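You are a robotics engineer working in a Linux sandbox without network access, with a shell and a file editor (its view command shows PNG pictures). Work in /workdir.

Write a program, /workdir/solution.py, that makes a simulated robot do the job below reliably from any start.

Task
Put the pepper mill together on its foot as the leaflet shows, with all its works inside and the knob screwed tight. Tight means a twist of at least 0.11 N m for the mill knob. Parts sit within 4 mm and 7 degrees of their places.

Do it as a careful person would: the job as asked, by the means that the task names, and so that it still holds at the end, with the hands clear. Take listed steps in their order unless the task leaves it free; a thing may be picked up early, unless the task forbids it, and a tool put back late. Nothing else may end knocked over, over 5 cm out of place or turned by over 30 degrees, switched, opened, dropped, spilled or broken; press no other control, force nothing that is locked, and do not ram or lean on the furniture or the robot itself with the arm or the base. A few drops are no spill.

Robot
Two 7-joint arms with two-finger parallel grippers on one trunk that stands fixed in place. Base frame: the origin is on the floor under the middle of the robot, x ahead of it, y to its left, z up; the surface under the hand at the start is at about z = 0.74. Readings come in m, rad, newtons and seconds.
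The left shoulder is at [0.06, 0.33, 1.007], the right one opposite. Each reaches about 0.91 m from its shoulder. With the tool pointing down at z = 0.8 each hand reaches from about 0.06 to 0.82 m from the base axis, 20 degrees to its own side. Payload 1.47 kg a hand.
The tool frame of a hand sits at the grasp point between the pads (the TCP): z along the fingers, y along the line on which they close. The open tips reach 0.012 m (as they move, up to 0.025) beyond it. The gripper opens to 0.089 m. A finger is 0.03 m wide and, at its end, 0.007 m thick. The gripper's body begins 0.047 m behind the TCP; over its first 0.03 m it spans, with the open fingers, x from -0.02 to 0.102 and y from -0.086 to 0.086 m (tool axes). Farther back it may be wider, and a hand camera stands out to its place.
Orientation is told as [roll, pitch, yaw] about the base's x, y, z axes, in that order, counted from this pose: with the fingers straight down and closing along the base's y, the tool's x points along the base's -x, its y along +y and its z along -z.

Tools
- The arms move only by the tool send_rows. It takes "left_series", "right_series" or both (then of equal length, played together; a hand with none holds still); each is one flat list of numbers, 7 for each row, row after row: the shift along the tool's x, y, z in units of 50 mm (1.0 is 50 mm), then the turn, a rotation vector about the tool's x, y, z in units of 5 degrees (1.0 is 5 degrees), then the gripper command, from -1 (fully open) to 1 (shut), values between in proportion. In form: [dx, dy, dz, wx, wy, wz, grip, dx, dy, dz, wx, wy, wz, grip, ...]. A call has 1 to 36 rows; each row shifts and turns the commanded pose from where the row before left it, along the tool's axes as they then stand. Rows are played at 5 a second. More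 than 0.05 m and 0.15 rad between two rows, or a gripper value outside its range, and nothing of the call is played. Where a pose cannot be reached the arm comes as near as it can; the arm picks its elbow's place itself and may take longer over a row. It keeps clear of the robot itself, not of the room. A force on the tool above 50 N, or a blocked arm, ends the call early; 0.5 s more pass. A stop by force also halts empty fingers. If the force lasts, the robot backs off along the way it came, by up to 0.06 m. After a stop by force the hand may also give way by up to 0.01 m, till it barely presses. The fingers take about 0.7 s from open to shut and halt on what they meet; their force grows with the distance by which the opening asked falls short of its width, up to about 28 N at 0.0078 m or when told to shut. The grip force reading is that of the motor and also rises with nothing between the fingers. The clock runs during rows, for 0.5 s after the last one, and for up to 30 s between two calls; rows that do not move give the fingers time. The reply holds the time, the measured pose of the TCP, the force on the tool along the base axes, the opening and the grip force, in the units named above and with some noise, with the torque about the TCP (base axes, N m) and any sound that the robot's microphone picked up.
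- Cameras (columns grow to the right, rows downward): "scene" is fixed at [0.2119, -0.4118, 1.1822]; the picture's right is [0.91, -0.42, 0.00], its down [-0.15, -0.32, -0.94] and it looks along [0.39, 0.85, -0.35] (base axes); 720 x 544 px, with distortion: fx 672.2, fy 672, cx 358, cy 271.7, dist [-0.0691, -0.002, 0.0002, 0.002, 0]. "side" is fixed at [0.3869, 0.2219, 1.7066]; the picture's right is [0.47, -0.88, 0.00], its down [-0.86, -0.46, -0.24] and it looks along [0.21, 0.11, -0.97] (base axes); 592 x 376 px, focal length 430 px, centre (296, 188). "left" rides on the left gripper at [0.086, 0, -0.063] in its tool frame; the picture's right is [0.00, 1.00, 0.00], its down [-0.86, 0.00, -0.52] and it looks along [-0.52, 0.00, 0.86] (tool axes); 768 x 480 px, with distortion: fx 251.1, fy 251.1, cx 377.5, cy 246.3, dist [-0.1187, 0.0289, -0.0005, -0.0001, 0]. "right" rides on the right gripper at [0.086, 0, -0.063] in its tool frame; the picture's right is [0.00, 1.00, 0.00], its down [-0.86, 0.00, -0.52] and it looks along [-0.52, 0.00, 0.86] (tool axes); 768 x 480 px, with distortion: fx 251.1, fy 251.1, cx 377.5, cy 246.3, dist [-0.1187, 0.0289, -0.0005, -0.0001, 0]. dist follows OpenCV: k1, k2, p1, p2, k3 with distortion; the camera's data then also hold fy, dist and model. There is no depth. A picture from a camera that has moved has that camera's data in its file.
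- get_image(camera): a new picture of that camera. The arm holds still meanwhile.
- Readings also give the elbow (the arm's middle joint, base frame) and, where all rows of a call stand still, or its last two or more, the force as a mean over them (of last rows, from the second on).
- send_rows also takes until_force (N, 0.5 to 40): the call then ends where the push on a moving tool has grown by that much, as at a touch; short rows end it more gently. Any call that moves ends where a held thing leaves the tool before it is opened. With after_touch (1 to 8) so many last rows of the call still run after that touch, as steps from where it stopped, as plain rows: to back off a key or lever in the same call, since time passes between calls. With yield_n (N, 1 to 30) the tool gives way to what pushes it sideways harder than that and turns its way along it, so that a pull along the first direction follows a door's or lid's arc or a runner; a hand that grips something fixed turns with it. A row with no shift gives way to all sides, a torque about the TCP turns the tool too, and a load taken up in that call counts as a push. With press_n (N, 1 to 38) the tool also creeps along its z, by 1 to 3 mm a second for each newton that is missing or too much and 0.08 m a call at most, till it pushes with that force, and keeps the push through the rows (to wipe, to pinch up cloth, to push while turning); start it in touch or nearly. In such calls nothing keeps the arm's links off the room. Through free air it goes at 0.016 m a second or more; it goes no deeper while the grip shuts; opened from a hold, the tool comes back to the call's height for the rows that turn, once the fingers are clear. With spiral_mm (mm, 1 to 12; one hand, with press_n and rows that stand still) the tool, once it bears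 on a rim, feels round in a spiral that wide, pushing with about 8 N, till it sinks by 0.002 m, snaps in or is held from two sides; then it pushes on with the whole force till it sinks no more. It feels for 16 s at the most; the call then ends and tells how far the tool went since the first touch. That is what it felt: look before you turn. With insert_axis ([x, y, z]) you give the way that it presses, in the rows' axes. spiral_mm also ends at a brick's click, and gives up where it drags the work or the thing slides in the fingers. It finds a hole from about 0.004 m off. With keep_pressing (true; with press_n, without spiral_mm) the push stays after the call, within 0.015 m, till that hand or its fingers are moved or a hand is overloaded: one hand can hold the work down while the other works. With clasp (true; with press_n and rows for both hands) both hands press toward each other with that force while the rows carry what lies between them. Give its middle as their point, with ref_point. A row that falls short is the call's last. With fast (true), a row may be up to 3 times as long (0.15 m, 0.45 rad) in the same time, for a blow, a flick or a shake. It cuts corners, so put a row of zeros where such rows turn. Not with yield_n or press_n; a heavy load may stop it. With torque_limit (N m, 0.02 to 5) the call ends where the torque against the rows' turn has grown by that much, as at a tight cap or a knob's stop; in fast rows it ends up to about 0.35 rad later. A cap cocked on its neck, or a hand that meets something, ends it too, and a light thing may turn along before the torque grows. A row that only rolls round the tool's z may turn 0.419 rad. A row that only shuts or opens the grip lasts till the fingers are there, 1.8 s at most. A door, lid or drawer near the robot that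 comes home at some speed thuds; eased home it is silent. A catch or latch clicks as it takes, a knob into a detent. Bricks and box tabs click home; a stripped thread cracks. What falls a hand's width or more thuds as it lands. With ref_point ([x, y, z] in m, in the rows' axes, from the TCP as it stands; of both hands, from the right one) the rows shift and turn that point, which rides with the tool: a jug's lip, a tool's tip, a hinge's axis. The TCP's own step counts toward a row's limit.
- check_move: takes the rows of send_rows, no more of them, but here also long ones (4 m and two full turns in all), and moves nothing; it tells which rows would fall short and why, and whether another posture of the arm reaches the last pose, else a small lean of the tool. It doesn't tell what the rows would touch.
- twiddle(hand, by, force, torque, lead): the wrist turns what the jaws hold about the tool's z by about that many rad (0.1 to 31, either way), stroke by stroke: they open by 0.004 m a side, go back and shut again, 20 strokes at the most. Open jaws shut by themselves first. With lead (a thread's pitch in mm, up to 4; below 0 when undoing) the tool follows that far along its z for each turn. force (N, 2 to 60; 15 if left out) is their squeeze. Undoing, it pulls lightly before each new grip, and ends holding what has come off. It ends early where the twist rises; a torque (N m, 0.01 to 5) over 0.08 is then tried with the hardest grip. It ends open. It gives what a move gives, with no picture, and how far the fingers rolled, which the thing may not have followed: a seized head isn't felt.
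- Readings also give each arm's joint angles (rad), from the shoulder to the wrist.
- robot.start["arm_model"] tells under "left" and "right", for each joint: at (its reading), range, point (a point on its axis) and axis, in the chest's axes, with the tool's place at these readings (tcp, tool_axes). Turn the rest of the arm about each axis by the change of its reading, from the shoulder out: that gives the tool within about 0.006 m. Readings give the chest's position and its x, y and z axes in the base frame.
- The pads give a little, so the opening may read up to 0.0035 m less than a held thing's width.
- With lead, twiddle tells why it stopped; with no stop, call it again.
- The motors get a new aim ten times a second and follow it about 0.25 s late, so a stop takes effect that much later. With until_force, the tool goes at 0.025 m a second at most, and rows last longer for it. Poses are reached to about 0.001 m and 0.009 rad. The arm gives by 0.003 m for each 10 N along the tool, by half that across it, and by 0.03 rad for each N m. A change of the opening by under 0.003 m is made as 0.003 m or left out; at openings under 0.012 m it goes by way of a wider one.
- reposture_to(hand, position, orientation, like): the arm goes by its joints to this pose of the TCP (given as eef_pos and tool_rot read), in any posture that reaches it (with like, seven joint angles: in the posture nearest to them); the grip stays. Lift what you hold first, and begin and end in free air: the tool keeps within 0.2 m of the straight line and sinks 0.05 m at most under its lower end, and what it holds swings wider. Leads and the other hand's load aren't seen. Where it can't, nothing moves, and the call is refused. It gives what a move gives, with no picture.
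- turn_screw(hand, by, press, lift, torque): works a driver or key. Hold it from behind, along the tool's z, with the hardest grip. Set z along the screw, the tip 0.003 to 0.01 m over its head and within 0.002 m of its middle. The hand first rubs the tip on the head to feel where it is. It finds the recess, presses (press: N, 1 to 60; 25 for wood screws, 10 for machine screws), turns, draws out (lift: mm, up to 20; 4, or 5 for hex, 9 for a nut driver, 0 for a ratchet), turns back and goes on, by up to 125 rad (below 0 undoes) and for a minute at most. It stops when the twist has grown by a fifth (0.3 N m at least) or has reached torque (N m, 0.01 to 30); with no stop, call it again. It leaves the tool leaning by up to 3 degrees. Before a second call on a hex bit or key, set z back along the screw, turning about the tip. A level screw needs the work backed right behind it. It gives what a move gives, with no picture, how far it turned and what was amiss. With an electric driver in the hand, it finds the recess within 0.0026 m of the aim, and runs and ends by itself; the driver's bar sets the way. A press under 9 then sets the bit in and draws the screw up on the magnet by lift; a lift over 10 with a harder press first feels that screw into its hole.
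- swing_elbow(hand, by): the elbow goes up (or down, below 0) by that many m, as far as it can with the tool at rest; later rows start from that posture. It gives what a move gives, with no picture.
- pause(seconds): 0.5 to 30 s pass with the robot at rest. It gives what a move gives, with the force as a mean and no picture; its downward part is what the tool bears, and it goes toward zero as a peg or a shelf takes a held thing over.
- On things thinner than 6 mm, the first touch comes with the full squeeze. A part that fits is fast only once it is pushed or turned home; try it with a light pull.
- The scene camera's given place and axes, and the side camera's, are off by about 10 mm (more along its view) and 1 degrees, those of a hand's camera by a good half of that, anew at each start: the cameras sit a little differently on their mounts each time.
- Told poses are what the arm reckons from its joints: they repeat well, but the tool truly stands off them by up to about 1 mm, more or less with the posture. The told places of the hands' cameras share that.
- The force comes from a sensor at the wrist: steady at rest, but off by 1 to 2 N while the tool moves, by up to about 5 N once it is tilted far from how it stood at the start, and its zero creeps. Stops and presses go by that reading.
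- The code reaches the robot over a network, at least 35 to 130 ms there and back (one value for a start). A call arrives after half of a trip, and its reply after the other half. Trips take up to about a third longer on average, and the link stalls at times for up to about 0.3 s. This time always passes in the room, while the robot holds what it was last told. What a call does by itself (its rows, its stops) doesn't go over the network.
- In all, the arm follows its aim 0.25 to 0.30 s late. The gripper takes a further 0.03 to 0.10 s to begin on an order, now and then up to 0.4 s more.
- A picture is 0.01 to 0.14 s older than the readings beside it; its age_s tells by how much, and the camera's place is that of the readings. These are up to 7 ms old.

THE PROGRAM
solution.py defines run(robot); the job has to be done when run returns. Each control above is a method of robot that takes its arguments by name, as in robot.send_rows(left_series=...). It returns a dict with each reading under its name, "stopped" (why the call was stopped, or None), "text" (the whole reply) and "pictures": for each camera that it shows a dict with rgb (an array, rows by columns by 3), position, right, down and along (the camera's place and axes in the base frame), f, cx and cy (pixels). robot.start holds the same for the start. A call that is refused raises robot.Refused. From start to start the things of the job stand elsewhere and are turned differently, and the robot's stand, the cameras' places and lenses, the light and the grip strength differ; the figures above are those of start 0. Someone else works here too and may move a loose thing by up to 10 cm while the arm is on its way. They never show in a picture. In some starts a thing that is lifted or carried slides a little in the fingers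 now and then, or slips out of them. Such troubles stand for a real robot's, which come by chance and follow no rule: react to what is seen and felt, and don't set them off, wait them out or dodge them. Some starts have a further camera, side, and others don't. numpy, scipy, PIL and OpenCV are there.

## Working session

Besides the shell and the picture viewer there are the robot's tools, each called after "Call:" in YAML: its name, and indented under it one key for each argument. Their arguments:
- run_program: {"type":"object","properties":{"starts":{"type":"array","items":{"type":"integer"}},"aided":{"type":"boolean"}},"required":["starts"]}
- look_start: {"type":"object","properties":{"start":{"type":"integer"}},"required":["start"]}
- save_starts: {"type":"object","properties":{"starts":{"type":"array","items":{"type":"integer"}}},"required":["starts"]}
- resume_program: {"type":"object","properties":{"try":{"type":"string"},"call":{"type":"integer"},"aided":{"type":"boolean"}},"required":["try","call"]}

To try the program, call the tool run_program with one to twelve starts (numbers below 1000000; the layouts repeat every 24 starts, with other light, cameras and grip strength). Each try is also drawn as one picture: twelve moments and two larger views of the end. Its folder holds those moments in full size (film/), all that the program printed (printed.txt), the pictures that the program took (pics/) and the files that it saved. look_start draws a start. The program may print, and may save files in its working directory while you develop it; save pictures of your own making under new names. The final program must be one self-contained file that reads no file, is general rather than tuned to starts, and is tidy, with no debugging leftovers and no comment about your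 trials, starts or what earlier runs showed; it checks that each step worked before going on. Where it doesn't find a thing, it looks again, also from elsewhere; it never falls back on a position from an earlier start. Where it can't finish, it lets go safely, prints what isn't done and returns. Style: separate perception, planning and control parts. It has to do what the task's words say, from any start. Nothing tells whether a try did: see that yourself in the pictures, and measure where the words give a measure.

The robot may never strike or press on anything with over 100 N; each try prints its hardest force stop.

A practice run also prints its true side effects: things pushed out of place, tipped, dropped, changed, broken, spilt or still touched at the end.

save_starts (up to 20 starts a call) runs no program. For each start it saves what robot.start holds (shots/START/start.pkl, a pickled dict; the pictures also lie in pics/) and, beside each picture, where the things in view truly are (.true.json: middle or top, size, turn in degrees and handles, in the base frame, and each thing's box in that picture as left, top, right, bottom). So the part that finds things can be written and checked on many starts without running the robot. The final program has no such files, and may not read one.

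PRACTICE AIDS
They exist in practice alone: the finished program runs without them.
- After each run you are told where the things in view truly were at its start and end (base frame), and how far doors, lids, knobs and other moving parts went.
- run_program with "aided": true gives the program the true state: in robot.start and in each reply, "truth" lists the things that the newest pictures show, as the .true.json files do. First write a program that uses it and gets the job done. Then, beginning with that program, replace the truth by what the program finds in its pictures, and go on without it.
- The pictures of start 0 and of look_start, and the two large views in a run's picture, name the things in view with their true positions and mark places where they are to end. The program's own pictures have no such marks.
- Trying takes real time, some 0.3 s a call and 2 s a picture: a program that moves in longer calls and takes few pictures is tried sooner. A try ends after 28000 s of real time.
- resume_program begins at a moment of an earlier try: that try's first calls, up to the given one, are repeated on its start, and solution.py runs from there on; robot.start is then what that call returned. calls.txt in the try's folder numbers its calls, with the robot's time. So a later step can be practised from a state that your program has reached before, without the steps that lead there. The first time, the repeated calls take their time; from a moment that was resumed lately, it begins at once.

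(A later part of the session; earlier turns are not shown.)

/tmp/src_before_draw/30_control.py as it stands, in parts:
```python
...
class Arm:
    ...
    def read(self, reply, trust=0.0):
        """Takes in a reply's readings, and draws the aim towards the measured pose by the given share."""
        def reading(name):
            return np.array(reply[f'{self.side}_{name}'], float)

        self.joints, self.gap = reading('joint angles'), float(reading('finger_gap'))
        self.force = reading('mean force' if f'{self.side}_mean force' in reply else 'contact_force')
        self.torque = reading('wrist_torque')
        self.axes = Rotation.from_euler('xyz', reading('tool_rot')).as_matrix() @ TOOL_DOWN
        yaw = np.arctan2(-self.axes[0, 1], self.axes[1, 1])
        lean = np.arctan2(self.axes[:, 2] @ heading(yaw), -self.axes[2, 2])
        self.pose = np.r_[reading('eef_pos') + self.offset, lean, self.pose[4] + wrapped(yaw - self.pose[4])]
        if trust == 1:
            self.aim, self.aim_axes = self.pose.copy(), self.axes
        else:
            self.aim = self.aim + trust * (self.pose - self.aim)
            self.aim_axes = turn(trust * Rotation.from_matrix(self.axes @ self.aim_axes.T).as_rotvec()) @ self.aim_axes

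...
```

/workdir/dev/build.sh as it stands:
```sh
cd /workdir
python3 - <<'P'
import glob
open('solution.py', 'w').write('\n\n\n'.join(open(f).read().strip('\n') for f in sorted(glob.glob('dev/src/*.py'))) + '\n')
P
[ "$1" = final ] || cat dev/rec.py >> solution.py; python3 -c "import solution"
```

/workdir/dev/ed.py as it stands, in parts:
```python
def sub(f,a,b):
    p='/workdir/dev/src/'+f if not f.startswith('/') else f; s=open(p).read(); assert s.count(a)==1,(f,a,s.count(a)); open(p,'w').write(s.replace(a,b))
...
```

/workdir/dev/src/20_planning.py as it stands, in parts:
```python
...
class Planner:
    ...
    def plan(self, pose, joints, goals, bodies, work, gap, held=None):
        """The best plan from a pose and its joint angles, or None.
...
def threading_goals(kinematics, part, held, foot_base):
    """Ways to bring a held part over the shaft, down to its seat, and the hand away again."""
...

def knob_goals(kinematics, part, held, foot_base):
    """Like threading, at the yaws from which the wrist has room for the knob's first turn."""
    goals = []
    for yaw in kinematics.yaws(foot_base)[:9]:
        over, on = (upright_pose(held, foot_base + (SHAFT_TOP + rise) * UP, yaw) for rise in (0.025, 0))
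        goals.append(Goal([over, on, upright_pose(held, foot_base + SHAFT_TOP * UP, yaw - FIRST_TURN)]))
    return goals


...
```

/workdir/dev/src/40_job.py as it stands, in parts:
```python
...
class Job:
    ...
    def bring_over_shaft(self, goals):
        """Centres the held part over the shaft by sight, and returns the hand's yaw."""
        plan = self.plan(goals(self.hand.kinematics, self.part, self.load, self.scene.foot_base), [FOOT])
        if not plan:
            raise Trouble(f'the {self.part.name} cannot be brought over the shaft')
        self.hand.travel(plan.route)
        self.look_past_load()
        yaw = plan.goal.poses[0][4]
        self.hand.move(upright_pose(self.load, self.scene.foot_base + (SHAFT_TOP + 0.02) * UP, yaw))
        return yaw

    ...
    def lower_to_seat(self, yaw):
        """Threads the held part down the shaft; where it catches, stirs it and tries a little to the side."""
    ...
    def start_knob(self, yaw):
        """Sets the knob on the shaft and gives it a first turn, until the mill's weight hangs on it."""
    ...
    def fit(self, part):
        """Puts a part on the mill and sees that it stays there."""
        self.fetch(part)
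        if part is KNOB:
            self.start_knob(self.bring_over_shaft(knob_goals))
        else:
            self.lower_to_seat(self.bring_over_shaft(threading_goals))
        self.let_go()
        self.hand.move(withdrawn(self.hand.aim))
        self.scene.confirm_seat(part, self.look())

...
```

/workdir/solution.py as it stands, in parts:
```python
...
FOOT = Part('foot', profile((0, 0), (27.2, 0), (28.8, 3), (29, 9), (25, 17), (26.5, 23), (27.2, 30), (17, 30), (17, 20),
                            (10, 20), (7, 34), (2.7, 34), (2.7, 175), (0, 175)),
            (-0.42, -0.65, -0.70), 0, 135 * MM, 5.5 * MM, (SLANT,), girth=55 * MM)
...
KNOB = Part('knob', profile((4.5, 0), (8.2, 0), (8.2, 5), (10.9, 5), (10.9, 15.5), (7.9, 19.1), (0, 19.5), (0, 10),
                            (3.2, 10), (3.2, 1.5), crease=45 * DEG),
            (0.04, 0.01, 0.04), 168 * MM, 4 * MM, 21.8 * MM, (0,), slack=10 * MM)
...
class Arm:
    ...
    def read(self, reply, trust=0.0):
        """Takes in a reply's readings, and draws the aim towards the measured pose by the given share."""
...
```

```bash
cd /workdir && grep -v "standing\|onshaft\|held truth" runs/047_start315/out.txt | cut -c1-190
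```

```text
[16] survey 7 True fitted 9 missing [] [('knob', array([570., 234., 750.]), 180, [0.57, 0.235, 0.75], 180)]
[16]   plan (6.2, array([ 570.3,  234.4,  929.9,   38. , -335.6]), 13)
[18]   plan (7.1, array([ 570.3,  234.4,  929.9,  -38. , -225.6]), 30)
[20]   plan (6.4, array([ 570.3,  234.4,  929.9,  -38. , -155.6]), 33)
[22]   plan (7.1, array([570.3, 234.4, 929.9,  38. , -45.6]), 30)
[24]   LIE knob 4 [571. 234. 750.] 180 0.6 truth [0.57, 0.235, 0.75] 180
[24]   plan None
[24]   plan None
[28]   plan (5.8, array([565.3, 150.1, 825.4, -68. , -68.8]), 39)
[53] survey 7 True fitted 9 missing [] [('knob', array([571., 234., 750.]), 0, [0.571, 0.235, 0.75], 180)]
[53]   plan (2.0, array([ 571.2,  233.9,  809.9,  -38. , -335.6]), 15)
[55]   plan (1.7, array([ 571.2,  233.9,  849.9,    0. , -235.6]), 35)
[58]   plan (2.0, array([ 571.2,  233.9,  809.9,   38. , -155.6]), 16)
[60]   plan (1.9, array([571.2, 233.9, 809.9, -38. , -55.6]), 40)
[63]   LIE knob 4 [572. 234. 751.] 180 0.53 truth [0.571, 0.235, 0.75] 180
[63]   plan (11.8, array([570.3, 217.2, 813. , -60. , -95.6]), 8)
[63] take knob
[66]   locate knob [571.8 233.7] by [-0.1 -0.4 -0.7] like 0.67
[69]   locate knob [571.9 233.8] by [ 0.1  0.1 -0.2] like 0.6
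[73]   load [-5.9  0.4 23.9] gap 22.0
[73] set_down knob
[73]   plan (11.1, array([661. , 207.6, 799.3,  39. , -88.3]), 18)
[76]   felt left [661.7 207.4 769.3  39.  -88.3] short 4.01 F [ 0.2 -0.7  1. ]
[92] survey 7 True fitted 9 missing [] [('knob', array([664., 189., 750.]), 180, [0.664, 0.189, 0.751], 90)]
[92]   plan (0.8, array([ 664. ,  189.3,  809.9,    0. , -328.1]), 11)
[94]   plan (0.8, array([ 664. ,  189.3,  809.9,    0. , -238.1]), 16)
[96]   plan (0.8, array([ 664. ,  189.3,  809.9,    0. , -148.1]), 16)
[98]   plan (0.8, array([664. , 189.3, 809.9,   0. , -58.1]), 16)
[100]   LIE knob 4 [665. 188. 751.] 92 0.39 truth [0.664, 0.189, 0.751] 90
[100]   plan (2.2, array([ 664.7,  175. ,  826.8,   28. , -270.3]), 40)
[100] take knob
[104]   locate knob [664.1 188. ] by [-0.6  0.   0.1] like 0.65
[107]   locate knob [664.1 188.2] by [-0.   0.2 -0.2] like 0.43
[111]   load [-2.   0.6 23.8] gap 22.0
[111] set_down knob
[111]   plan (1.8, array([ 589.3,   88.5,  795.4,  -62. , -127.6]), 49)
[115]   felt left [ 589.2   88.4  765.4  -62.2 -127.8] short 4.02 F [-0.1 -0.7  0.7]
[131] survey 7 True fitted 9 missing [] [('knob', array([600., 104., 750.]), 0, [0.599, 0.105, 0.75], 0)]
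[131]   plan (1.0, array([ 600.2,  104.4,  809.9,    0. , -337.7]), 13)
[133]   plan (0.9, array([ 600.2,  104.4,  809.9,    0. , -247.7]), 16)
[135]   plan (0.8, array([ 600.2,  104.4,  809.9,    0. , -157.7]), 16)
[137]   plan (0.8, array([600.2, 104.4, 809.9,   0. , -67.7]), 16)
[139]   LIE knob 4 [600. 104. 751.] 0 0.41 truth [0.599, 0.105, 0.75] 0
[139]   plan (0.1, array([600.2, 104.1, 830.2,   0. , -77.7]), 2)
[139] take knob
[142]   locate knob [600.1 104.4] by [-0.1  0.3 -0.4] like 0.38
[145]   locate knob [600.6 103.6] by [ 0.5 -0.8  0.3] like 0.68
[149]   load [ 0.   0.4 19.2] gap 22.0
[149]   plan (0.5, array([518.2, 295.6, 969.4,  -0. , -49.3]), 22)
[151]   locate foot [519.4 296. ] by [ 0.9  0.2 -0.1] like 0.68
[154]   felt left [518.7 295.7 942.8   0.  -49.5] short 5.87 F [-0.4 -0.8  0.6]
[155]   pressed [ 519.1  296.   942.8    0.1 -119.4] [-0.8 -0.6  2.9]
[156]   pressed [ 518.6  296.5  942.3    0.  -189.1] [-0.1  0.1  2.3]
[157]   pressed [ 519.6  296.7  942.3   -0.  -259.1] [0.6 0.  2.5]
[158]   pressed [ 519.6  295.7  942.3   -0.2 -329.4] [-0.5 -0.9  2.4]
[163]   locate foot [518.1 295.1] by [-1.3 -1.   0. ] like 0.66
[163]   plan (0.1, array([ 518.1,  295.1, 1003.3,    0. , -259.4]), 13)
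[166]   locate foot [518.1 294.8] by [ 0.  -0.2 -0.1] like 0.59
[166]   plan (1.7, array([529. , 202.5, 809.3, -68. , -83.2]), 41)
[173]   locate foot [518.5 294.7] by [ 0.4 -0.1  0.2] like 0.51
[176]   twiddle (31, 0.13) False None 20.25 [518.1 295.2 939.6] [('foot', 85.0), ('knob', 72.0)] []
[177]   twiddle (31, 0.13) True the twist at the wrist rose to the torque asked for 12.46 [518.  294.7 937.6] [('foot', 85.0), ('knob', 80.0)] []
[178]   twiddle (8, 0.3) False None 7.99 [518.8 294.6 937.1] [('foot', 85.0), ('knob', 55.0)] []
[179]   twiddle (8, 0.3) False None 7.99 [518.5 295.  936.7] [('foot', 85.0), ('knob', 50.0)] []
[180]   twiddle (8, 0.3) False None 7.99 [518.2 294.4 934.3] [('foot', 85.0), ('knob', 47.0)] []
[181]   twiddle (2, 0.13) True the twist at the wrist rose to the torque asked for 1.05 [518.1 294.6 934.3] [('foot', 85.0), ('knob', 47.0)] []
[187]   locate foot [518.9 295.4] by [ 0.4  0.7 -0.2] like 0.64
[187] cpu 41.79 calls 187
```

View /workdir/runs/047_start315/film.png

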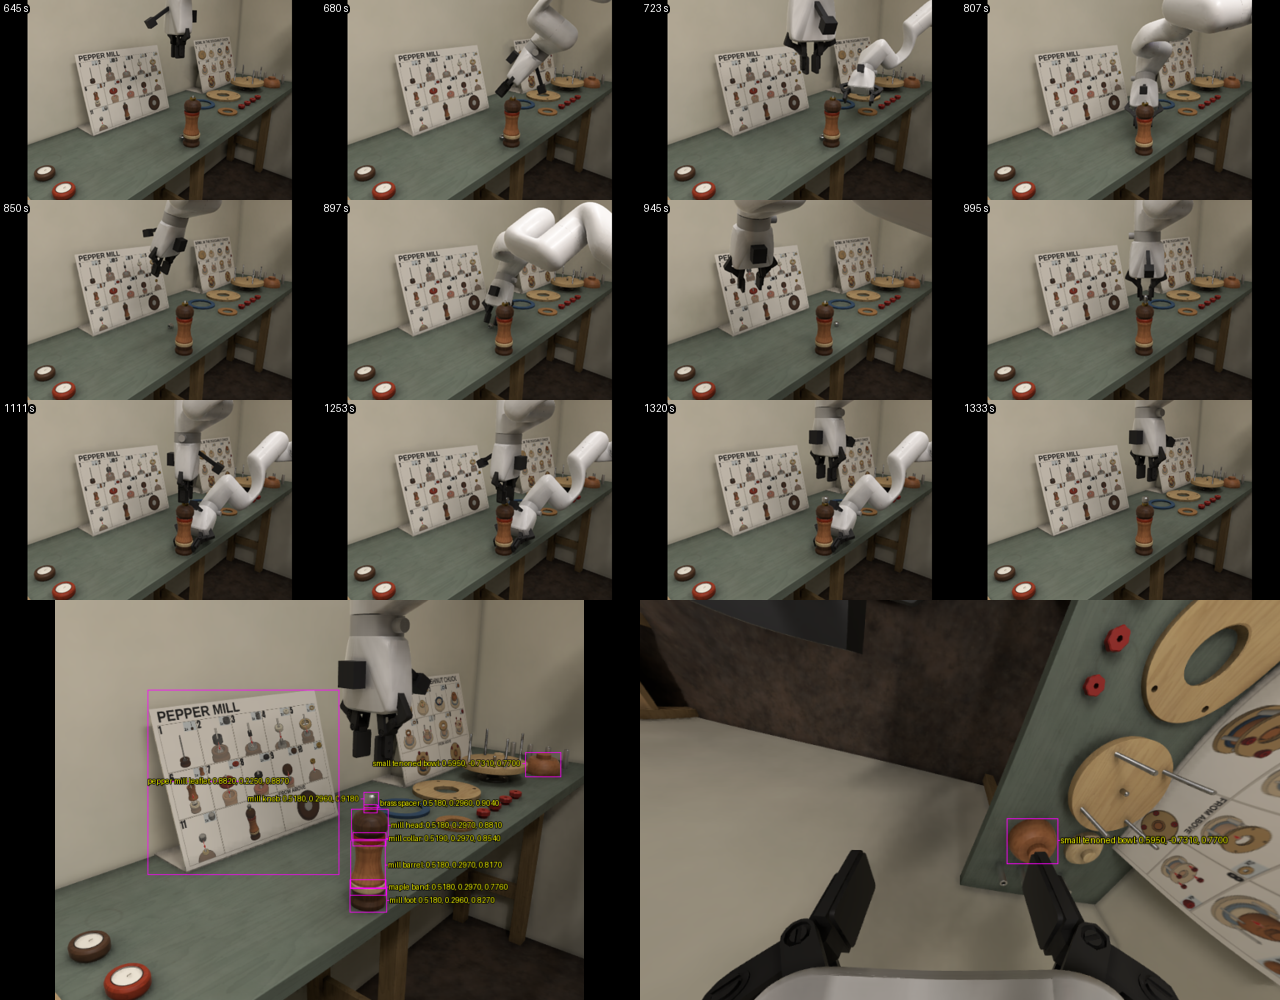

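```bash
cd /workdir && sh dev/build.sh final && wc -l solution.py && awk 'length>120' solution.py && python3 - <<'E'
import ast,re,collections
src=open('solution.py').read(); t=ast.parse(src)
names=collections.Counter(n.id for n in ast.walk(t) if isinstance(n,ast.Name) and isinstance(n.ctx,ast.Load))
attrs=collections.Counter(n.attr for n in ast.walk(t) if isinstance(n,ast.Attribute) and isinstance(n.ctx,ast.Load))
for n in ast.walk(t):
    if isinstance(n,(ast.FunctionDef,ast.ClassDef)) and not n.name.startswith('__') and not names[n.name] and not attrs[n.name]: print('unused def',n.name)
    if isinstance(n,ast.Attribute) and isinstance(n.ctx,ast.Store) and not attrs[n.attr]: print('unused attr',n.attr)
    if isinstance(n,ast.alias) and not names[(n.asname or n.name)]: print('unused import',n.name)
    if isinstance(n,ast.FunctionDef):
        used={m.id for m in ast.walk(n) if isinstance(m,ast.Name) and isinstance(m.ctx,ast.Load)}
        for m in ast.walk(n):
            if isinstance(m,ast.Name) and isinstance(m.ctx,ast.Store) and m.id not in used and m.id!='_': print('unused local',n.name,m.id)
        for a in n.args.args:
            if a.arg not in used and a.arg!='self': print('unused arg',n.name,a.arg)
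for n in t.body:
    if isinstance(n,ast.Assign):
        for m in ast.walk(n):
            if isinstance(m,ast.Name) and isinstance(m.ctx,ast.Store) and not names[m.id]: print('unused const',m.id)
print([l for l in src.splitlines() if re.search(r'truth|pickle|open\(|debug|trial|start \d|print',l)])
E
sed -n '/def movers/,/def site_mill/p' solution.py; sed -n 1,12p solution.py; (timeout 400 python3 dev/mock.py 0 12 > /tmp/m1.txt 2>&1 &) ; timeout 400 python3 dev/mock.py 12 22 2>&1; sleep 10; cat /tmp/m1.txt
```

```text
1878 solution.py
unused local bench_relief layer
unused local bench_relief layer
unused arg knob_goals part
unused def run
unused attr torque
["            print(f'Setback: {trouble}.')", "    print('Not done: ' + ', '.join([*left, 'the knob is not tight']) + '.')"]
    def movers(self, part):
        """The parts to move so as to get at one: itself, a neighbour that is in the way alone, or one of several."""
        bodies = self.scene.bodies
        if part is not FOOT or not bodies[part].upright:
            yield part
        near = sorted((other for other in bodies if other not in (part, FOOT)),
                      key=lambda other: np.linalg.norm(bodies[other].middle - bodies[part].middle))[:5]
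        if self.grasp_plan(part, ANY_LEAN, without=near):
            yield from (other for other in near if self.grasp_plan(part, ANY_LEAN, without=[other]))
            yield from near

    def make_way(self, part, old):
        """Stands a part, or failing that one of its neighbours or the mill, away from where the old body is."""
        for mover in self.movers(part):
            plan = self.grasp_plan(mover, ANY_LEAN)
            if plan:
                self.take(mover, plan)
                self.set_aside(old)
                if not plan.goal.detail.upright:
                    self.survey()
                return
        self.start_afresh()
        if not (self.scene.by_mill(part) and self.slide_mill(part)):
            self.hand_over(part, old)
        self.start_afresh()
        self.survey()

    def slide_mill(self, part):
        """Has the right hand slide the mill away from a part, and tells whether there was a way to."""
        scene, right = self.scene, self.right
        plan = self.foot_plan(sliding_goals(
            self.planner(self.left), self.planner(right), scene.foot_base, scene.bodies[part], scene.others(FOOT)))
        if plan:
            leaving = plan.goal.poses[3:]
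            self.hold_foot(plan)
            right.feel(leaving[0], force=10, step=4 * MM)
            self.way_to_foot = list(dense(leaving[::-1], step=0.01) + right.aim - leaving[0])
        return bool(plan)

    def hand_over(self, part, old):
        """Has the right hand, going by what the left one has seen, stand a part where that one gets at it."""
        spots = resting_places(self.planner(self.left), part, self.scene.others(part), old)
        hand = self.hand = self.right
        plan = self.grasp_plan(part, ANY_LEAN)
        if not plan:
            raise Trouble(f'neither hand can get at the {part.name}')
        self.scene.unsure.add(part)
        hand.open_to(part.grip_width + JAW_ROOM)
        hand.travel(plan.route)
        self.grip(part, plan.goal.poses[1])
        self.part, self.load = part, plan.goal.detail.in_tool(hand.pose[:3], hand.axes)
        del self.scene.bodies[part]
        self.lift()
        self.set_down(spots)

    def site_mill(self):
"""Puts a pepper mill together on its foot and screws the knob tight.

The left hand looks, fetches the parts and threads them on the shaft. The right hand hands over what
the left one cannot reach, and holds the foot while the knob is turned. Lengths are in metres and
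angles in radians, in the base frame.

A pose is (x, y, z, lean, yaw) of a TCP whose jaws close level. With a lean of 0 the fingers point
down; above 0 they point along the yaw with the camera underneath, below 0 against it with the
camera on top. The yaw is never wrapped, because the wrist cannot turn for ever.
"""
import itertools
from collections import Counter
12 site [0.53 0.25] hold [1.6] worst 2.8 {'foot': 1} 11s
13 site [0.53 0.24] hold [1.5] worst 0.7 {'foot': 1} 12s
14 site [0.52 0.28] hold [1.7] worst 1.3 {'foot': 1} 12s
15 site [0.53 0.26] hold [1.6] worst 1.4 {'foot': 1} 12s
16 site [0.53 0.27] hold [1.7] worst 3.0 {'foot': 1, 'knob': 1} 13s
17 site [0.55 0.26] hold [1.7] worst 1.1 {'foot': 1} 10s
18 site [0.53 0.27] hold [1.7] worst 0.8 {'foot': 1} 11s
19 site [0.54 0.26] hold [1.7] worst 1.3 {'foot': 1} 11s
20 site [0.51 0.17] hold [1.3] worst 0.9 {} 10s
21 site [0.53 0.24] hold [1.5] worst 1.5 {'foot': 1} 11s
0 site [0.53 0.22] hold [1.5] worst 1.4 {'foot': 1} 11s
1 site [0.52 0.24] hold [1.5] worst 1.9 {'foot': 1, 'guide': 1} 15s
2 site [0.52 0.2 ] hold [1.4] worst 0.8 {'foot': 1} 12s
3 site [0.53 0.27] hold [1.7] worst 1.3 {'foot': 1, 'knob': 1} 13s
4 site [0.53 0.27] hold [1.7] worst 0.6 {'foot': 1} 10s
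5 site [0.52 0.24] hold [1.5] worst 1.0 {'foot': 1} 12s
6 site [0.53 0.27] hold [1.7] worst 3.9 {'foot': 1, 'knob': 1} 14s
7 site [0.53 0.24] hold [1.5] worst 6.1 {'foot': 1, 'knob': 1} 13s
8 site [0.53 0.26] hold [1.6] worst 1.2 {'foot': 1, 'knob': 1} 15s
```

```bash
cd /workdir && python3 - <<'E'
import sys; sys.path.insert(0,'dev')
from ed import *
sub('30_control.py',"        self.torque = reading('wrist_torque')\n","")
sub('20_planning.py',"def knob_goals(kinematics, part, held, foot_base):","def knob_goals(kinematics, held, foot_base):")
sub('40_job.py',"        plan = self.plan(goals(self.hand.kinematics, self.part, self.load, self.scene.foot_base), [FOOT])\n","        plan = self.plan(goals, [FOOT])\n")
sub('40_job.py','''        if part is KNOB:
            self.start_knob(self.bring_over_shaft(knob_goals))
        else:
            self.lower_to_seat(self.bring_over_shaft(threading_goals))
''','''        kinematics, foot_base = self.hand.kinematics, self.scene.foot_base
        if part is KNOB:
            self.start_knob(self.bring_over_shaft(knob_goals(kinematics, self.load, foot_base)))
        else:
            self.lower_to_seat(self.bring_over_shaft(threading_goals(kinematics, part, self.load, foot_base)))
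''')
sub('00_head.py','''The left hand looks, fetches the parts and threads them on the shaft. The right hand hands over what
the left one cannot reach, and holds the foot while the knob is turned. Lengths are in metres and
angles in radians, in the base frame.''','''The left hand looks, fetches the parts and threads them on the shaft. The right hand hands over what
the left one cannot reach, slides the mill off a part that has fallen against it, and holds the foot
while the knob is turned. Lengths are in metres and angles in radians, in the base frame.''')
E
grep -n "\.torque" dev/*.py dev/src/*.py; sh dev/build.sh final; awk 'length>120' solution.py; timeout 300 python3 dev/mock.py 0 4; cp solution.py /tmp/sol_final4.py; md5sum solution.py; tail -5 solution.py
```

```text
0 site [0.53 0.22] hold [1.5] worst 1.4 {'foot': 1} 11s
1 site [0.52 0.24] hold [1.5] worst 1.9 {'foot': 1, 'guide': 1} 15s
2 site [0.52 0.2 ] hold [1.4] worst 0.8 {'foot': 1} 12s
3 site [0.53 0.27] hold [1.7] worst 1.3 {'foot': 1, 'knob': 1} 13s
6488701f6456b3d1782d5caf6ff629a8  solution.py
            job.mishaps.append(job.hand.aim)
    with suppress(Trouble, robot.Refused):
        job.give_up()
    left = [f'the {part.name} is not fitted' for part in PARTS[1 + len(job.scene.fitted):]]
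    print('Not done: ' + ', '.join([*left, 'the knob is not tight']) + '.')
```

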